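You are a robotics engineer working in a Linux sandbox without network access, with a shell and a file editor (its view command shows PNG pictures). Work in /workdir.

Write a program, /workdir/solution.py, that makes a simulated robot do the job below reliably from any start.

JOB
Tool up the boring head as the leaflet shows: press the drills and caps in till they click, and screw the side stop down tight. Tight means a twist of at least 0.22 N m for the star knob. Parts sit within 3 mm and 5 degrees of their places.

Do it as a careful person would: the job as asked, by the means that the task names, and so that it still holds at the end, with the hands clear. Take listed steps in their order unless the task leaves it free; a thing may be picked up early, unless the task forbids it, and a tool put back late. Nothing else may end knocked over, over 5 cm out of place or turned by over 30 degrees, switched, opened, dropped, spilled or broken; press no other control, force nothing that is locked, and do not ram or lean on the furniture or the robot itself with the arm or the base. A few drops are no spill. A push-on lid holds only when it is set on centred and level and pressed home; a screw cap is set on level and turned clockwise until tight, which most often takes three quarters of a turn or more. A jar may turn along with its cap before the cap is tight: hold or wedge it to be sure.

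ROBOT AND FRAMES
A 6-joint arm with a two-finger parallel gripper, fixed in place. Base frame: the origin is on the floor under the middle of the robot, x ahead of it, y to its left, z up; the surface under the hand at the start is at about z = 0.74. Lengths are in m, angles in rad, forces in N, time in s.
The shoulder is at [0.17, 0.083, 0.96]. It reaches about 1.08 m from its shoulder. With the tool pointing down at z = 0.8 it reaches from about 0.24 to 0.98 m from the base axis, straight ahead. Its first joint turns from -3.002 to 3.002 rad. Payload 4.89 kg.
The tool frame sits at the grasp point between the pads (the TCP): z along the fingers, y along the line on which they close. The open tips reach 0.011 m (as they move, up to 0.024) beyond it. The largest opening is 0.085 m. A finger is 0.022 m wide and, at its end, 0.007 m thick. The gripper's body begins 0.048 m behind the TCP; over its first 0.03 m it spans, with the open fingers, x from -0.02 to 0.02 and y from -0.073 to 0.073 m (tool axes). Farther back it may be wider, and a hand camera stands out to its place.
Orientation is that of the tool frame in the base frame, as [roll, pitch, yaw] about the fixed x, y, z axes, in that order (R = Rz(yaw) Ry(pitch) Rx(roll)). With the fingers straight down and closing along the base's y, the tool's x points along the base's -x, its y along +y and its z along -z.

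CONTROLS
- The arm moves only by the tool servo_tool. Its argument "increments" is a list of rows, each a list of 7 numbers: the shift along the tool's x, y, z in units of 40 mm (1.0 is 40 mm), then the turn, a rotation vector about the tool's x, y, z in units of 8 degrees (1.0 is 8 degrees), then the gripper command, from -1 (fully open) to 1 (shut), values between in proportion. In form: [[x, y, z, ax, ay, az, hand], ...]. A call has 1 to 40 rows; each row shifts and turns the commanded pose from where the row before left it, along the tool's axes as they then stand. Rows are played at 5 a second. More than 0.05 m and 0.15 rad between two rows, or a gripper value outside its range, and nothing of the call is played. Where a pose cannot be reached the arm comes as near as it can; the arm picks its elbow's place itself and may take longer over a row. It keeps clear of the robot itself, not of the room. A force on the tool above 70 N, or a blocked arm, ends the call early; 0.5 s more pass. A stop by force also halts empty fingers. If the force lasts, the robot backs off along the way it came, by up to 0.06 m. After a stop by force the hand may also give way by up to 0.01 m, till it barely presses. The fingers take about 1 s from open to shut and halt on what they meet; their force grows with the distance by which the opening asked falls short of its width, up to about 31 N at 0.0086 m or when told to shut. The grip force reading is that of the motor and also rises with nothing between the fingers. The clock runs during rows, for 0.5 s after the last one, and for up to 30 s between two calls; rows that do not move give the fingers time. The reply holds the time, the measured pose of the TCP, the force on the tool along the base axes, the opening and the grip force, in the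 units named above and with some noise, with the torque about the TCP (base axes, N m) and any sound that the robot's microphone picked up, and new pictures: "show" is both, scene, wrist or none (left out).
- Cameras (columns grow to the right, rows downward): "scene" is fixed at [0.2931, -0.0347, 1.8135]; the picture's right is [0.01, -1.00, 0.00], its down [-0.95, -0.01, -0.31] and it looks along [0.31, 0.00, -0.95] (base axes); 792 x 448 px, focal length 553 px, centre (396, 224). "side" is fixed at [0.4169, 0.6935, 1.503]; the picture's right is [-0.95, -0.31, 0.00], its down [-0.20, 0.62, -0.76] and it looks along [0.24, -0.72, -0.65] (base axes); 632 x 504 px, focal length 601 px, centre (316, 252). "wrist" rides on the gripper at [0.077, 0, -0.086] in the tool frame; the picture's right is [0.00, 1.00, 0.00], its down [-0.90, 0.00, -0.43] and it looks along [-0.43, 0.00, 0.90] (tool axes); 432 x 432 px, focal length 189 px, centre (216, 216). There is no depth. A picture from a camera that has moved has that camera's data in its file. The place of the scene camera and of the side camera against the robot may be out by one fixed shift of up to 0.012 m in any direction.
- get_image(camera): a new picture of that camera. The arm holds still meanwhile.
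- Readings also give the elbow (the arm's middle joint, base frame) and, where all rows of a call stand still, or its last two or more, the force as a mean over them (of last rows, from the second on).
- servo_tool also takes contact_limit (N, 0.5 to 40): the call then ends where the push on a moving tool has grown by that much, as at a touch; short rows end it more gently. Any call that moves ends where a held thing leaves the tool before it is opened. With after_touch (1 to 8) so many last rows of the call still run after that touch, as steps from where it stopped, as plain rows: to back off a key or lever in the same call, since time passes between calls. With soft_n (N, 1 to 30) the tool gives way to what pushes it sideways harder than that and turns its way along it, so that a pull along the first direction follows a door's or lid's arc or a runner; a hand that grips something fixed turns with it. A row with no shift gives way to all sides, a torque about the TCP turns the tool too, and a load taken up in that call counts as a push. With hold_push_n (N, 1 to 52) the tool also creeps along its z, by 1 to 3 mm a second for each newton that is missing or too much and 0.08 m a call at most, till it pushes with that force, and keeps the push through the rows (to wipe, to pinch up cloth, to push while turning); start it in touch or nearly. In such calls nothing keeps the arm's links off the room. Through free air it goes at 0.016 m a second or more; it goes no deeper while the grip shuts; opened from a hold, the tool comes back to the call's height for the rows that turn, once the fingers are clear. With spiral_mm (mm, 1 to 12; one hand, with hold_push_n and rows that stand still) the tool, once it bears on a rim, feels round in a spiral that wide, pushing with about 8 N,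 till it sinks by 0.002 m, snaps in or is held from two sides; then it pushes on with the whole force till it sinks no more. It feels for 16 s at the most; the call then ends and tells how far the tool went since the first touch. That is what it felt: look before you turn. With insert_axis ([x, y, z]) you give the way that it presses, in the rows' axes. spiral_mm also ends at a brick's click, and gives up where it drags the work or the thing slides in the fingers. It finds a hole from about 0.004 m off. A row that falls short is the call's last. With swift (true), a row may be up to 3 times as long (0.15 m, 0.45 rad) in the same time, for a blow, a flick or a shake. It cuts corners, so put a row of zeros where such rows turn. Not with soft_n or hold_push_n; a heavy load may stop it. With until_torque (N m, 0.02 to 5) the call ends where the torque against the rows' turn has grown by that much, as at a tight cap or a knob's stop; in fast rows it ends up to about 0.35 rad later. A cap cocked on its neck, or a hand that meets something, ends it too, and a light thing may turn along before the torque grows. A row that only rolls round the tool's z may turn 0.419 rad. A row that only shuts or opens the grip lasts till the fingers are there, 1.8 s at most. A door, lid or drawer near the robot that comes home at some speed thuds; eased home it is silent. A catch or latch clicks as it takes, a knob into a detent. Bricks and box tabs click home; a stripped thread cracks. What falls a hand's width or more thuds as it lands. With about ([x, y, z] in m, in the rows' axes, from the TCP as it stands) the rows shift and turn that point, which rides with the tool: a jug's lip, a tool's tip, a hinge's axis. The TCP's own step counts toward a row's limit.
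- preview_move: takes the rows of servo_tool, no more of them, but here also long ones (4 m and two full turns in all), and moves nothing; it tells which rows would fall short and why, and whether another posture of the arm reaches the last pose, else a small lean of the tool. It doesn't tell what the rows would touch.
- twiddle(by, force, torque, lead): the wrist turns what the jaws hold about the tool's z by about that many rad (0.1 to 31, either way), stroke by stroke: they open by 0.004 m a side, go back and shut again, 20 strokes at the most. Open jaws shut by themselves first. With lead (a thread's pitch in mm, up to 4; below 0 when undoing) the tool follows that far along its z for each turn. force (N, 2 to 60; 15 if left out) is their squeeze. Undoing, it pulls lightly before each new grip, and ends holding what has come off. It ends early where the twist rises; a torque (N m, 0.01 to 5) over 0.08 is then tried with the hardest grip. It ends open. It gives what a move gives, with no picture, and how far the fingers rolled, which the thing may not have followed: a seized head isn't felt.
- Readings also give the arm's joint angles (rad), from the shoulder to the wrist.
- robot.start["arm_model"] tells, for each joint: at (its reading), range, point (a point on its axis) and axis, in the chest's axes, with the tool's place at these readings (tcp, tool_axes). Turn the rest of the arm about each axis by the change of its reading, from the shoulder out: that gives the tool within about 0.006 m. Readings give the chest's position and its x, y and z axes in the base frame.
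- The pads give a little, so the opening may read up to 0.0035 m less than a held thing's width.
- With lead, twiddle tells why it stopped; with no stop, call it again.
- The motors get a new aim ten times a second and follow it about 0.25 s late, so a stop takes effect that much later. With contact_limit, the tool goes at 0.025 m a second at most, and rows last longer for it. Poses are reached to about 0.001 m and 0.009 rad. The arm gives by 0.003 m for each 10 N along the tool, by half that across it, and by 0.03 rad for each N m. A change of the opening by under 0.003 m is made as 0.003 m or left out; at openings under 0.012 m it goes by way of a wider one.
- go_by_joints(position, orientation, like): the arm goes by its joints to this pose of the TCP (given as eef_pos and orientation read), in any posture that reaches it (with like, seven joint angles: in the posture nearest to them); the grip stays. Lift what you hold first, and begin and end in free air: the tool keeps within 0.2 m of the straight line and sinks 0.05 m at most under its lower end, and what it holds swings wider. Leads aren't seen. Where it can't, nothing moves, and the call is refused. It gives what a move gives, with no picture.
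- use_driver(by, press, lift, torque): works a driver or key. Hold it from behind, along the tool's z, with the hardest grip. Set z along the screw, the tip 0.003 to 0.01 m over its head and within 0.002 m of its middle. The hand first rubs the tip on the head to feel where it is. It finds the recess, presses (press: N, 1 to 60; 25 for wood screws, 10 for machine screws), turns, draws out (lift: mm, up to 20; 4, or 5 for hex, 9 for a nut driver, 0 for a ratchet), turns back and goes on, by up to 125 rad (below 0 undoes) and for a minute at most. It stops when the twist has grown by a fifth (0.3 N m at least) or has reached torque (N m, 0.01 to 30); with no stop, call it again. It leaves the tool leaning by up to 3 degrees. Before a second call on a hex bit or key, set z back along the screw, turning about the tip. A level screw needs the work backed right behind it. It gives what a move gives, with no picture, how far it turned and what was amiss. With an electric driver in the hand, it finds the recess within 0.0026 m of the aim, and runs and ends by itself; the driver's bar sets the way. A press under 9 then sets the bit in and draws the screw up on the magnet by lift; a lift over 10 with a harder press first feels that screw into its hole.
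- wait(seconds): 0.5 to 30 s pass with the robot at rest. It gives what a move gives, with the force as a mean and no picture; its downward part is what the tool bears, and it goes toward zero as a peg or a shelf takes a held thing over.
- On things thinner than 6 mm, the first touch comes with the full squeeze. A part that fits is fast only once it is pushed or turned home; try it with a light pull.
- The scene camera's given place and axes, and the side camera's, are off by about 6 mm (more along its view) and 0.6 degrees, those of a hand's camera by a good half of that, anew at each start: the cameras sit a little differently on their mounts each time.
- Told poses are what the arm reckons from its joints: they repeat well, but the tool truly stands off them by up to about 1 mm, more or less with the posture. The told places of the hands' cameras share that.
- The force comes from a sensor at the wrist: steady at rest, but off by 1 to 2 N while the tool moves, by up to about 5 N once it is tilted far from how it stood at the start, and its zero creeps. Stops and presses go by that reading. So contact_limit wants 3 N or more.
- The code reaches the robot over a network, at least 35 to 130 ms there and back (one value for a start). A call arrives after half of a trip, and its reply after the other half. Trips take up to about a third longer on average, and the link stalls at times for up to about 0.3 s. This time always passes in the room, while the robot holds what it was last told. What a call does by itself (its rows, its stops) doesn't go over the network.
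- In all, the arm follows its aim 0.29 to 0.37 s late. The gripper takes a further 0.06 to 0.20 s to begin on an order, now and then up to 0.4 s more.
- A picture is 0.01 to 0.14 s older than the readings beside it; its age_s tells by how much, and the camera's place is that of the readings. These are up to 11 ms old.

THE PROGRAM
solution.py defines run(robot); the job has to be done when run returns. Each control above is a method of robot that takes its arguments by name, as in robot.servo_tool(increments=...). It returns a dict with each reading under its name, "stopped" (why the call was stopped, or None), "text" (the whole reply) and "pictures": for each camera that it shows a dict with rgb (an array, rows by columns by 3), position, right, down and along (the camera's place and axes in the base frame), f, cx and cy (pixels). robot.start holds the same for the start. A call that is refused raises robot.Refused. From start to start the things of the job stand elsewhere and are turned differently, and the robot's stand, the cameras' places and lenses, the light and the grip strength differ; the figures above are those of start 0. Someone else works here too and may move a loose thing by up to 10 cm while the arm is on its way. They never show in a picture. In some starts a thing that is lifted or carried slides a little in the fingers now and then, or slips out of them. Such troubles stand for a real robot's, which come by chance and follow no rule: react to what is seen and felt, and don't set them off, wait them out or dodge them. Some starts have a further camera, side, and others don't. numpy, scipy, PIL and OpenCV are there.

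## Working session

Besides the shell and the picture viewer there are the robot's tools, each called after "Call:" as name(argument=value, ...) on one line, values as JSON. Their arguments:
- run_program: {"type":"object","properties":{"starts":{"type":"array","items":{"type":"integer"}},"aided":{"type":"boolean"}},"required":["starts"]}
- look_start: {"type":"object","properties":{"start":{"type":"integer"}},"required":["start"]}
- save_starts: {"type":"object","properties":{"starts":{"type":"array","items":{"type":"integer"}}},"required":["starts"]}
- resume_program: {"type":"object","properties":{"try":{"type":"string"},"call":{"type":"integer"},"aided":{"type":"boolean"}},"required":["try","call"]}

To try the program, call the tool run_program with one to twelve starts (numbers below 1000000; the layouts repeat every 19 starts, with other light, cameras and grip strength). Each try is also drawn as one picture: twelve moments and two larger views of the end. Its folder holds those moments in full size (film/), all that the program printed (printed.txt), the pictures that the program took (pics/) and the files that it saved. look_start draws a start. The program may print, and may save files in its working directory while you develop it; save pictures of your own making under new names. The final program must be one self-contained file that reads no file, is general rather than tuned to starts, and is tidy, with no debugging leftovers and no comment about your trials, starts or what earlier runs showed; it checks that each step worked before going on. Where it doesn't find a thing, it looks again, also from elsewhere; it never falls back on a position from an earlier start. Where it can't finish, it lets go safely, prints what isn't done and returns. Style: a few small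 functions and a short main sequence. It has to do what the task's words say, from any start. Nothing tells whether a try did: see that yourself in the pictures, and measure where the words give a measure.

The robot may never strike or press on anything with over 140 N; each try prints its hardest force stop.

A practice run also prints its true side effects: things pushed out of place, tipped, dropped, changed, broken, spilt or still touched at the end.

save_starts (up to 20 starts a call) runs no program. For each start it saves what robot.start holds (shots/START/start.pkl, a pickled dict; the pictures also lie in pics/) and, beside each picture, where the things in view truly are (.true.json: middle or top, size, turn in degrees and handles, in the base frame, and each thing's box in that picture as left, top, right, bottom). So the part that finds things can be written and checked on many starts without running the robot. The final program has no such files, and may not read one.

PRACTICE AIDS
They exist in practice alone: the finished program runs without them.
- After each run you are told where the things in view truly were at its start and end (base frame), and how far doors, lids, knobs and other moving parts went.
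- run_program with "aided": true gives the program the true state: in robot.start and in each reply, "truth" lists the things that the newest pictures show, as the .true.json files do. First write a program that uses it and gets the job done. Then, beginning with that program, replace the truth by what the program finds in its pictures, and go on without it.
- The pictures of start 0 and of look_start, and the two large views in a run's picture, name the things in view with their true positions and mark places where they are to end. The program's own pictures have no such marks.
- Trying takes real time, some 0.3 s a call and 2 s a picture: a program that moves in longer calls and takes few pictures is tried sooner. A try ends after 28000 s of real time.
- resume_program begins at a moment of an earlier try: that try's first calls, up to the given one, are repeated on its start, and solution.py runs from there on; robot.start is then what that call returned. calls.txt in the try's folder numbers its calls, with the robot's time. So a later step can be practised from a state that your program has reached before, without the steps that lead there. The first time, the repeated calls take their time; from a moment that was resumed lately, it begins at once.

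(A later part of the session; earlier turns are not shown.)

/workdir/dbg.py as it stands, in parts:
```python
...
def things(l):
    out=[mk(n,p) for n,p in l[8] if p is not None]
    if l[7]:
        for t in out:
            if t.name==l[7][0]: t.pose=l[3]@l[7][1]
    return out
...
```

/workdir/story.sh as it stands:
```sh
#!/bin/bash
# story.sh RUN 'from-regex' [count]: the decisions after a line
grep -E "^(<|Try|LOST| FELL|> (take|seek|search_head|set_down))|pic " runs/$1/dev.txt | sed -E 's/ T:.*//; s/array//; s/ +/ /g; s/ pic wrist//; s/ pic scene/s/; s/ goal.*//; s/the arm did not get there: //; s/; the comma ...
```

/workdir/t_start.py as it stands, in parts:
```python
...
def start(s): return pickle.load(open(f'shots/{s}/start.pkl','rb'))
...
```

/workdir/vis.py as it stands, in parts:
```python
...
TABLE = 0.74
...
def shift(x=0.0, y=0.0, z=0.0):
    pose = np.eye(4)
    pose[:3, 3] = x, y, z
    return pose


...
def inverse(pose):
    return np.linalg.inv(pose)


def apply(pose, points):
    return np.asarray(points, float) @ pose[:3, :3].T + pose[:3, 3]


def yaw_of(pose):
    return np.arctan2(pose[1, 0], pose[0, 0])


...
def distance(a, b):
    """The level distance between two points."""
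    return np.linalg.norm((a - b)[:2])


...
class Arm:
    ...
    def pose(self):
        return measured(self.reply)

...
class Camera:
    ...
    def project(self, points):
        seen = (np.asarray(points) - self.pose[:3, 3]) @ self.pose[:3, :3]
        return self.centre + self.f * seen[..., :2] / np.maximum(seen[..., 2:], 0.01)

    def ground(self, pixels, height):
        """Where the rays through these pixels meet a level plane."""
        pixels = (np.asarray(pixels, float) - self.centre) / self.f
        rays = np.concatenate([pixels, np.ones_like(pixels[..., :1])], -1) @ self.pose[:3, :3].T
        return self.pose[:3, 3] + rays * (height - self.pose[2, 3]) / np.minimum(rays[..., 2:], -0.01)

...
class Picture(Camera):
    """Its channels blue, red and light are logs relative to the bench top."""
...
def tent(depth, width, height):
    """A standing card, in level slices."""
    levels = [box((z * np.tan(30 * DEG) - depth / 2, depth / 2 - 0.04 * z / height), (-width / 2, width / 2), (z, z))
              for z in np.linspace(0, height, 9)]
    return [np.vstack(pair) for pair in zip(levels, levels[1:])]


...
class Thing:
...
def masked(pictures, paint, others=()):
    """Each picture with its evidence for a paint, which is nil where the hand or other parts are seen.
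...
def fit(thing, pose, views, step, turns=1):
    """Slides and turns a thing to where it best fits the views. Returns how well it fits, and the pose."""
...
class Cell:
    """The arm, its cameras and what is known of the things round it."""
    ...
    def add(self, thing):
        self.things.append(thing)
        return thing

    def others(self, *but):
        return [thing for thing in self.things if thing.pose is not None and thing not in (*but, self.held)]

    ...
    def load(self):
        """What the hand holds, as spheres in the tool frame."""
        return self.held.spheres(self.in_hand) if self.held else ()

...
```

Call:
run_program(starts=[146,148,150,151,152,155,156,157,158,159,160,161], aided=true)

```text
start 146: the program ran to its end; ended at 897 s after 283 calls; force stops 0; side effects: none; picture: runs/031_start146/film.png
truly, at the start (base frame, m): side stop middle [0.584, 0.459, 0.754], turned -117.0 degrees; thick black drill middle [0.8, 0.394, 0.786], turned -90.0 degrees; medium orange drill middle [0.8, -0.152, 0.786], turned -90.0 degrees; blanking cap middle [0.874, 0.137, 0.75], turned 13.0 degrees; thin orange drill middle [0.8, 0.352, 0.786], turned -90.0 degrees; thin black drill middle [0.8, -0.236, 0.786], turned -90.0 degrees; blanking cap middle [0.865, 0.051, 0.75], turned -121.0 degrees; medium black drill middle [0.8, 0.478, 0.786], turned -90.0 degrees; thick orange drill middle [0.8, -0.194, 0.786], turned -90.0 degrees; star knob middle [0.717, 0.018, 0.756], turned 167.0 degrees
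truly, at the end (base frame, m): side stop middle [0.775, -0.039, 0.812], turned -91.0 degrees; thick black drill middle [0.775, 0.24, 0.84], turned 135.0 degrees; medium orange drill middle [0.775, 0.208, 0.84], turned -166.0 degrees; blanking cap middle [0.775, 0.08, 0.817], turned 12.0 degrees; thin orange drill middle [0.775, 0.144, 0.84], turned 149.0 degrees; thin black drill middle [0.775, 0.112, 0.84], turned 179.0 degrees; blanking cap middle [0.775, 0.176, 0.817], turned -11.0 degrees; medium black drill middle [0.775, 0.048, 0.84], turned 134.0 degrees; thick orange drill middle [0.775, 0.016, 0.84], turned -150.0 degrees; star knob middle [0.774, -0.045, 0.832], turned -130.0 degrees; leaflet middle [1.034, -0.05, 0.873], turned -85.0 degrees
The head is tooled up.

start 148: the program ran to its end; ended at 849 s after 294 calls; force stops 0; side effects: none; picture: runs/031_start148/film.png
truly, at the start (base frame, m): side stop middle [0.419, 0.804, 0.754], turned -4.0 degrees; thick black drill middle [0.429, 0.632, 0.786], turned -45.0 degrees; medium orange drill middle [0.815, 0.246, 0.786], turned -45.0 degrees; blanking cap middle [0.562, 0.641, 0.75], turned 43.0 degrees; thin orange drill middle [0.458, 0.602, 0.786], turned -45.0 degrees; thin black drill middle [0.874, 0.187, 0.786], turned -45.0 degrees; blanking cap middle [0.628, 0.263, 0.75], turned 12.0 degrees; medium black drill middle [0.369, 0.692, 0.786], turned -45.0 degrees; thick orange drill middle [0.844, 0.216, 0.786], turned -45.0 degrees; star knob middle [0.584, 0.354, 0.756], turned 96.0 degrees
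truly, at the end (base frame, m): side stop middle [0.717, 0.308, 0.812], turned -45.0 degrees; thick black drill middle [0.52, 0.506, 0.84], turned 10.0 degrees; medium orange drill middle [0.542, 0.483, 0.84], turned 29.0 degrees; blanking cap middle [0.633, 0.392, 0.817], turned -86.0 degrees; thin orange drill middle [0.588, 0.438, 0.84], turned -165.0 degrees; thin black drill middle [0.61, 0.415, 0.84], turned -40.0 degrees; blanking cap middle [0.565, 0.46, 0.817], turned -90.0 degrees; medium black drill middle [0.655, 0.37, 0.84], turned -164.0 degrees; thick orange drill middle [0.678, 0.347, 0.84], turned -45.0 degrees; star knob middle [0.723, 0.303, 0.832], turned 51.0 degrees; leaflet middle [0.887, 0.389, 0.873], turned -48.0 degrees
Try 1: the held thing left the tool.
Try 2: the held thing left the tool.
Try 1: the held thing left the tool.
The head is tooled up.

start 150: the program ran to its end; ended at 940 s after 307 calls; force stops 0; side effects: none; picture: runs/031_start150/film.png
truly, at the start (base frame, m): side stop middle [0.739, 0.398, 0.754], turned 125.0 degrees; thick black drill middle [0.9, 0.344, 0.786], turned -90.0 degrees; medium orange drill middle [0.9, -0.202, 0.786], turned -90.0 degrees; blanking cap middle [0.967, 0.245, 0.75], turned -169.0 degrees; thin orange drill middle [0.9, 0.302, 0.786], turned -90.0 degrees; thin black drill middle [0.9, -0.286, 0.786], turned -90.0 degrees; blanking cap middle [0.77, -0.249, 0.75], turned -98.0 degrees; medium black drill middle [0.9, 0.428, 0.786], turned -90.0 degrees; thick orange drill middle [0.9, -0.244, 0.786], turned -90.0 degrees; star knob middle [0.97, -0.352, 0.756], turned -56.0 degrees
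truly, at the end (base frame, m): side stop middle [0.875, -0.089, 0.812], turned -90.0 degrees; thick black drill middle [0.875, 0.19, 0.84], turned 122.0 degrees; medium orange drill middle [0.875, 0.158, 0.84], turned -166.0 degrees; blanking cap middle [0.875, 0.126, 0.817], turned 86.0 degrees; thin orange drill middle [0.875, 0.094, 0.84], turned 151.0 degrees; thin black drill middle [0.875, 0.062, 0.84], turned 179.0 degrees; blanking cap middle [0.875, 0.03, 0.817], turned 0.0 degrees; medium black drill middle [0.875, -0.002, 0.84], turned 152.0 degrees; thick orange drill middle [0.875, -0.034, 0.84], turned -150.0 degrees; star knob middle [0.875, -0.095, 0.832], turned 166.0 degrees; leaflet middle [1.16, -0.147, 0.873], turned -94.0 degrees
The head is tooled up.

start 151: the program ran to its end; ended at 915 s after 315 calls; force stops 0; side effects: none; picture: runs/031_start151/film.png
truly, at the start (base frame, m): side stop middle [0.758, 0.076, 0.754], turned 8.0 degrees; thick black drill middle [0.9, 0.394, 0.786], turned -90.0 degrees; medium orange drill middle [0.9, -0.152, 0.786], turned -90.0 degrees; blanking cap middle [0.939, 0.444, 0.75], turned -115.0 degrees; thin orange drill middle [0.9, 0.352, 0.786], turned -90.0 degrees; thin black drill middle [0.9, -0.236, 0.786], turned -90.0 degrees; blanking cap middle [0.994, 0.12, 0.75], turned -11.0 degrees; medium black drill middle [0.9, 0.478, 0.786], turned -90.0 degrees; thick orange drill middle [0.9, -0.194, 0.786], turned -90.0 degrees; star knob middle [0.819, -0.041, 0.756], turned -115.0 degrees
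truly, at the end (base frame, m): side stop middle [0.875, -0.039, 0.812], turned -91.0 degrees; thick black drill middle [0.875, 0.24, 0.84], turned -90.0 degrees; medium orange drill middle [0.875, 0.208, 0.84], turned -16.0 degrees; blanking cap middle [0.875, 0.176, 0.817], turned -111.0 degrees; thin orange drill middle [0.875, 0.144, 0.84], turned -75.0 degrees; thin black drill middle [0.875, 0.112, 0.84], turned 7.0 degrees; blanking cap middle [0.875, 0.08, 0.817], turned -102.0 degrees; medium black drill middle [0.875, 0.048, 0.84], turned -50.0 degrees; thick orange drill middle [0.875, 0.016, 0.84], turned -88.0 degrees; star knob middle [0.876, -0.045, 0.832], turned 153.0 degrees; leaflet middle [1.169, -0.054, 0.873], turned -82.0 degrees
Try 1: the held thing left the tool.
Try 1: the force on the tool changed by as much as was asked.
Try 1: the thin black drill has slipped.
The head is tooled up.

start 152: the program ran to its end; ended at 878 s after 310 calls; force stops 0; side effects: none; picture: runs/031_start152/film.png
truly, at the start (base frame, m): side stop middle [0.539, -0.009, 0.754], turned -24.0 degrees; thick black drill middle [0.75, 0.244, 0.786], turned -90.0 degrees; medium orange drill middle [0.75, -0.302, 0.786], turned -90.0 degrees; blanking cap middle [0.764, 0.153, 0.75], turned 39.0 degrees; thin orange drill middle [0.75, 0.202, 0.786], turned -90.0 degrees; thin black drill middle [0.75, -0.386, 0.786], turned -90.0 degrees; blanking cap middle [0.611, -0.071, 0.75], turned 56.0 degrees; medium black drill middle [0.75, 0.328, 0.786], turned -90.0 degrees; thick orange drill middle [0.75, -0.344, 0.786], turned -90.0 degrees; star knob middle [0.574, -0.14, 0.756], turned 132.0 degrees
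truly, at the end (base frame, m): side stop middle [0.725, -0.189, 0.812], turned -90.0 degrees; thick black drill middle [0.725, 0.09, 0.84], turned 119.0 degrees; medium orange drill middle [0.725, 0.058, 0.84], turned 1.0 degrees; blanking cap middle [0.725, 0.026, 0.817], turned -56.0 degrees; thin orange drill middle [0.725, -0.006, 0.84], turned -81.0 degrees; thin black drill middle [0.725, -0.038, 0.84], turned -100.0 degrees; blanking cap middle [0.725, -0.07, 0.817], turned -47.0 degrees; medium black drill middle [0.725, -0.102, 0.84], turned -176.0 degrees; thick orange drill middle [0.725, -0.134, 0.84], turned -89.0 degrees; star knob middle [0.725, -0.197, 0.832], turned -4.0 degrees; leaflet middle [0.974, -0.254, 0.873], turned -105.0 degrees
Try 1: the held thing left the tool.
Try 1: the force on the tool changed by as much as was asked.
Try 1: the held thing left the tool.
Try 1: the first cap has slipped.
The head is tooled up.

start 155: the program ran to its end; ended at 806 s after 261 calls; force stops 0; side effects: none; picture: runs/031_start155/film.png
truly, at the start (base frame, m): side stop middle [0.73, 0.318, 0.754], turned -168.0 degrees; thick black drill middle [0.9, 0.394, 0.786], turned -90.0 degrees; medium orange drill middle [0.9, -0.152, 0.786], turned -90.0 degrees; blanking cap middle [0.72, 0.116, 0.75], turned -63.0 degrees; thin orange drill middle [0.9, 0.352, 0.786], turned -90.0 degrees; thin black drill middle [0.9, -0.236, 0.786], turned -90.0 degrees; blanking cap middle [1.0, -0.002, 0.75], turned -80.0 degrees; medium black drill middle [0.9, 0.478, 0.786], turned -90.0 degrees; thick orange drill middle [0.9, -0.194, 0.786], turned -90.0 degrees; star knob middle [1.013, -0.157, 0.756], turned 13.0 degrees
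truly, at the end (base frame, m): side stop middle [0.875, -0.039, 0.812], turned -90.0 degrees; thick black drill middle [0.875, 0.24, 0.84], turned -89.0 degrees; medium orange drill middle [0.875, 0.208, 0.84], turned 1.0 degrees; blanking cap middle [0.875, 0.08, 0.817], turned -44.0 degrees; thin orange drill middle [0.875, 0.144, 0.84], turned -89.0 degrees; thin black drill middle [0.875, 0.112, 0.84], turned -16.0 degrees; blanking cap middle [0.875, 0.176, 0.817], turned -161.0 degrees; medium black drill middle [0.875, 0.048, 0.84], turned -31.0 degrees; thick orange drill middle [0.875, 0.016, 0.84], turned -90.0 degrees; star knob middle [0.874, -0.045, 0.832], turned -136.0 degrees; leaflet middle [1.169, -0.074, 0.873], turned -96.0 degrees
The head is tooled up.

start 156: the program ran to its end; ended at 733 s after 245 calls; force stops 0; side effects: none; picture: runs/031_start156/film.png
truly, at the start (base frame, m): side stop middle [0.868, -0.005, 0.754], turned -17.0 degrees; thick black drill middle [0.8, 0.294, 0.786], turned -90.0 degrees; medium orange drill middle [0.8, -0.252, 0.786], turned -90.0 degrees; blanking cap middle [0.884, 0.231, 0.75], turned -141.0 degrees; thin orange drill middle [0.8, 0.252, 0.786], turned -90.0 degrees; thin black drill middle [0.8, -0.336, 0.786], turned -90.0 degrees; blanking cap middle [0.675, -0.175, 0.75], turned 55.0 degrees; medium black drill middle [0.8, 0.378, 0.786], turned -90.0 degrees; thick orange drill middle [0.8, -0.294, 0.786], turned -90.0 degrees; star knob middle [0.892, -0.205, 0.756], turned 93.0 degrees
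truly, at the end (base frame, m): side stop middle [0.775, -0.14, 0.812], turned -90.0 degrees; thick black drill middle [0.775, 0.14, 0.84], turned 135.0 degrees; medium orange drill middle [0.775, 0.108, 0.84], turned -16.0 degrees; blanking cap middle [0.775, -0.02, 0.817], turned -77.0 degrees; thin orange drill middle [0.775, 0.044, 0.84], turned 150.0 degrees; thin black drill middle [0.775, 0.012, 0.84], turned 2.0 degrees; blanking cap middle [0.775, 0.076, 0.817], turned -44.0 degrees; medium black drill middle [0.775, -0.052, 0.84], turned 151.0 degrees; thick orange drill middle [0.775, -0.084, 0.84], turned -89.0 degrees; star knob middle [0.775, -0.147, 0.832], turned -17.0 degrees; leaflet middle [1.066, -0.209, 0.873], turned -94.0 degrees
The head is tooled up.

start 157: the program ran to its end; ended at 718 s after 248 calls; force stops 0; side effects: none; picture: runs/031_start157/film.png
truly, at the start (base frame, m): side stop middle [0.676, -0.017, 0.754], turned -79.0 degrees; thick black drill middle [0.8, 0.294, 0.786], turned -90.0 degrees; medium orange drill middle [0.8, -0.252, 0.786], turned -90.0 degrees; blanking cap middle [0.694, 0.277, 0.75], turned 128.0 degrees; thin orange drill middle [0.8, 0.252, 0.786], turned -90.0 degrees; thin black drill middle [0.8, -0.336, 0.786], turned -90.0 degrees; blanking cap middle [0.671, -0.339, 0.75], turned -178.0 degrees; medium black drill middle [0.8, 0.378, 0.786], turned -90.0 degrees; thick orange drill middle [0.8, -0.294, 0.786], turned -90.0 degrees; star knob middle [0.628, -0.252, 0.756], turned -158.0 degrees
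truly, at the end (base frame, m): side stop middle [0.775, -0.139, 0.812], turned -90.0 degrees; thick black drill middle [0.775, 0.14, 0.84], turned -90.0 degrees; medium orange drill middle [0.775, 0.108, 0.84], turned 0.0 degrees; blanking cap middle [0.775, 0.076, 0.817], turned -89.0 degrees; thin orange drill middle [0.775, 0.044, 0.84], turned -90.0 degrees; thin black drill middle [0.775, 0.012, 0.84], turned 1.0 degrees; blanking cap middle [0.775, -0.02, 0.817], turned -93.0 degrees; medium black drill middle [0.775, -0.052, 0.84], turned -45.0 degrees; thick orange drill middle [0.775, -0.084, 0.84], turned -90.0 degrees; star knob middle [0.774, -0.147, 0.832], turned -64.0 degrees; leaflet middle [1.028, -0.226, 0.873], turned -86.0 degrees
The head is tooled up.

start 158: the program ran to its end; ended at 1308 s after 459 calls; force stops 0; side effects: none; picture: runs/031_start158/film.png
truly, at the start (base frame, m): side stop middle [0.72, 0.139, 0.754], turned -138.0 degrees; thick black drill middle [0.85, 0.294, 0.786], turned -90.0 degrees; medium orange drill middle [0.85, -0.252, 0.786], turned -90.0 degrees; blanking cap middle [0.948, 0.09, 0.75], turned -107.0 degrees; thin orange drill middle [0.85, 0.252, 0.786], turned -90.0 degrees; thin black drill middle [0.85, -0.336, 0.786], turned -90.0 degrees; blanking cap middle [0.689, -0.016, 0.75], turned -178.0 degrees; medium black drill middle [0.85, 0.378, 0.786], turned -90.0 degrees; thick orange drill middle [0.85, -0.294, 0.786], turned -90.0 degrees; star knob middle [0.772, 0.04, 0.756], turned 8.0 degrees
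truly, at the end (base frame, m): side stop middle [0.825, -0.139, 0.812], turned -90.0 degrees; thick black drill middle [0.825, 0.14, 0.84], turned -89.0 degrees; medium orange drill middle [0.825, 0.108, 0.84], turned 2.0 degrees; blanking cap middle [0.825, -0.02, 0.817], turned 27.0 degrees; thin orange drill middle [0.825, 0.044, 0.84], turned -34.0 degrees; thin black drill middle [0.825, 0.012, 0.84], turned 0.0 degrees; blanking cap middle [0.825, 0.076, 0.817], turned -105.0 degrees; medium black drill middle [0.825, -0.052, 0.84], turned -44.0 degrees; thick orange drill middle [0.825, -0.084, 0.84], turned -90.0 degrees; star knob middle [0.825, -0.147, 0.832], turned 5.0 degrees; leaflet middle [1.009, -0.174, 0.873], turned -97.0 degrees
Try 1: the fingers met something beside the thin orange drill.
Try 2: there is no room to look from.
Try 3: there is no room to look from.
Try 4: there is no room to look from.
Try 5: there is no room to look from.
Try 6: the held thing left the tool.
Try 1: the held thing left the tool.
The head is tooled up.

start 159: the program ran to its end; ended at 946 s after 321 calls; force stops 0; side effects: none; picture: runs/031_start159/film.png
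truly, at the start (base frame, m): side stop middle [0.742, 0.364, 0.754], turned -179.0 degrees; thick black drill middle [0.9, 0.394, 0.786], turned -90.0 degrees; medium orange drill middle [0.9, -0.152, 0.786], turned -90.0 degrees; blanking cap middle [0.784, 0.033, 0.75], turned -160.0 degrees; thin orange drill middle [0.9, 0.352, 0.786], turned -90.0 degrees; thin black drill middle [0.9, -0.236, 0.786], turned -90.0 degrees; blanking cap middle [0.771, -0.04, 0.75], turned -113.0 degrees; medium black drill middle [0.9, 0.478, 0.786], turned -90.0 degrees; thick orange drill middle [0.9, -0.194, 0.786], turned -90.0 degrees; star knob middle [0.995, 0.054, 0.756], turned 13.0 degrees
truly, at the end (base frame, m): side stop middle [0.875, -0.039, 0.812], turned -90.0 degrees; thick black drill middle [0.875, 0.24, 0.84], turned -90.0 degrees; medium orange drill middle [0.875, 0.208, 0.84], turned -165.0 degrees; blanking cap middle [0.875, 0.176, 0.817], turned 47.0 degrees; thin orange drill middle [0.875, 0.144, 0.84], turned -89.0 degrees; thin black drill middle [0.875, 0.112, 0.84], turned 177.0 degrees; blanking cap middle [0.875, 0.08, 0.817], turned -71.0 degrees; medium black drill middle [0.875, 0.048, 0.84], turned -31.0 degrees; thick orange drill middle [0.875, 0.016, 0.84], turned -150.0 degrees; star knob middle [0.875, -0.047, 0.832], turned 11.0 degrees; leaflet middle [1.185, -0.049, 0.873], turned -88.0 degrees
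Try 1: the first cap is not where it was.
Try 1: the second cap has slipped.
The head is tooled up.

start 160: the program ran to its end; ended at 864 s after 295 calls; force stops 0; side effects: none; picture: runs/031_start160/film.png
truly, at the start (base frame, m): side stop middle [0.667, 0.27, 0.754], turned 78.0 degrees; thick black drill middle [0.8, 0.344, 0.786], turned -90.0 degrees; medium orange drill middle [0.8, -0.202, 0.786], turned -90.0 degrees; blanking cap middle [0.7, 0.104, 0.75], turned -8.0 degrees; thin orange drill middle [0.8, 0.302, 0.786], turned -90.0 degrees; thin black drill middle [0.8, -0.286, 0.786], turned -90.0 degrees; blanking cap middle [0.694, -0.163, 0.75], turned 119.0 degrees; medium black drill middle [0.8, 0.428, 0.786], turned -90.0 degrees; thick orange drill middle [0.8, -0.244, 0.786], turned -90.0 degrees; star knob middle [0.843, -0.024, 0.756], turned 17.0 degrees
truly, at the end (base frame, m): side stop middle [0.775, -0.089, 0.812], turned -89.0 degrees; thick black drill middle [0.775, 0.19, 0.84], turned -90.0 degrees; medium orange drill middle [0.775, 0.158, 0.84], turned -165.0 degrees; blanking cap middle [0.775, 0.03, 0.817], turned -45.0 degrees; thin orange drill middle [0.775, 0.094, 0.84], turned -88.0 degrees; thin black drill middle [0.775, 0.062, 0.84], turned -163.0 degrees; blanking cap middle [0.775, 0.126, 0.817], turned -113.0 degrees; medium black drill middle [0.775, -0.002, 0.84], turned -67.0 degrees; thick orange drill middle [0.775, -0.034, 0.84], turned -151.0 degrees; star knob middle [0.776, -0.095, 0.832], turned 154.0 degrees; leaflet middle [1.01, -0.119, 0.873], turned -87.0 degrees
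Try 1: the held thing left the tool.
Try 1: the held thing left the tool.
Try 1: the held thing left the tool.
The head is tooled up.

start 161: the program ran to its end; ended at 780 s after 263 calls; force stops 0; side effects: none; picture: runs/031_start161/film.png
truly, at the start (base frame, m): side stop middle [1.032, 0.3, 0.754], turned -6.0 degrees; thick black drill middle [0.95, 0.244, 0.786], turned -90.0 degrees; medium orange drill middle [0.95, -0.302, 0.786], turned -90.0 degrees; blanking cap middle [0.801, 0.149, 0.75], turned 38.0 degrees; thin orange drill middle [0.95, 0.202, 0.786], turned -90.0 degrees; thin black drill middle [0.95, -0.386, 0.786], turned -90.0 degrees; blanking cap middle [0.841, -0.172, 0.75], turned 27.0 degrees; medium black drill middle [0.95, 0.328, 0.786], turned -90.0 degrees; thick orange drill middle [0.95, -0.344, 0.786], turned -90.0 degrees; star knob middle [0.87, -0.039, 0.756], turned -166.0 degrees
truly, at the end (base frame, m): side stop middle [0.925, -0.189, 0.812], turned -90.0 degrees; thick black drill middle [0.925, 0.09, 0.84], turned -89.0 degrees; medium orange drill middle [0.925, 0.058, 0.84], turned -150.0 degrees; blanking cap middle [0.925, 0.026, 0.817], turned 154.0 degrees; thin orange drill middle [0.925, -0.006, 0.84], turned -91.0 degrees; thin black drill middle [0.925, -0.038, 0.84], turned -150.0 degrees; blanking cap middle [0.925, -0.07, 0.817], turned 132.0 degrees; medium black drill middle [0.925, -0.102, 0.84], turned -12.0 degrees; thick orange drill middle [0.925, -0.134, 0.84], turned -120.0 degrees; star knob middle [0.926, -0.196, 0.832], turned 79.0 degrees; leaflet middle [1.158, -0.295, 0.873], turned -100.0 degrees
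The head is tooled up.
```

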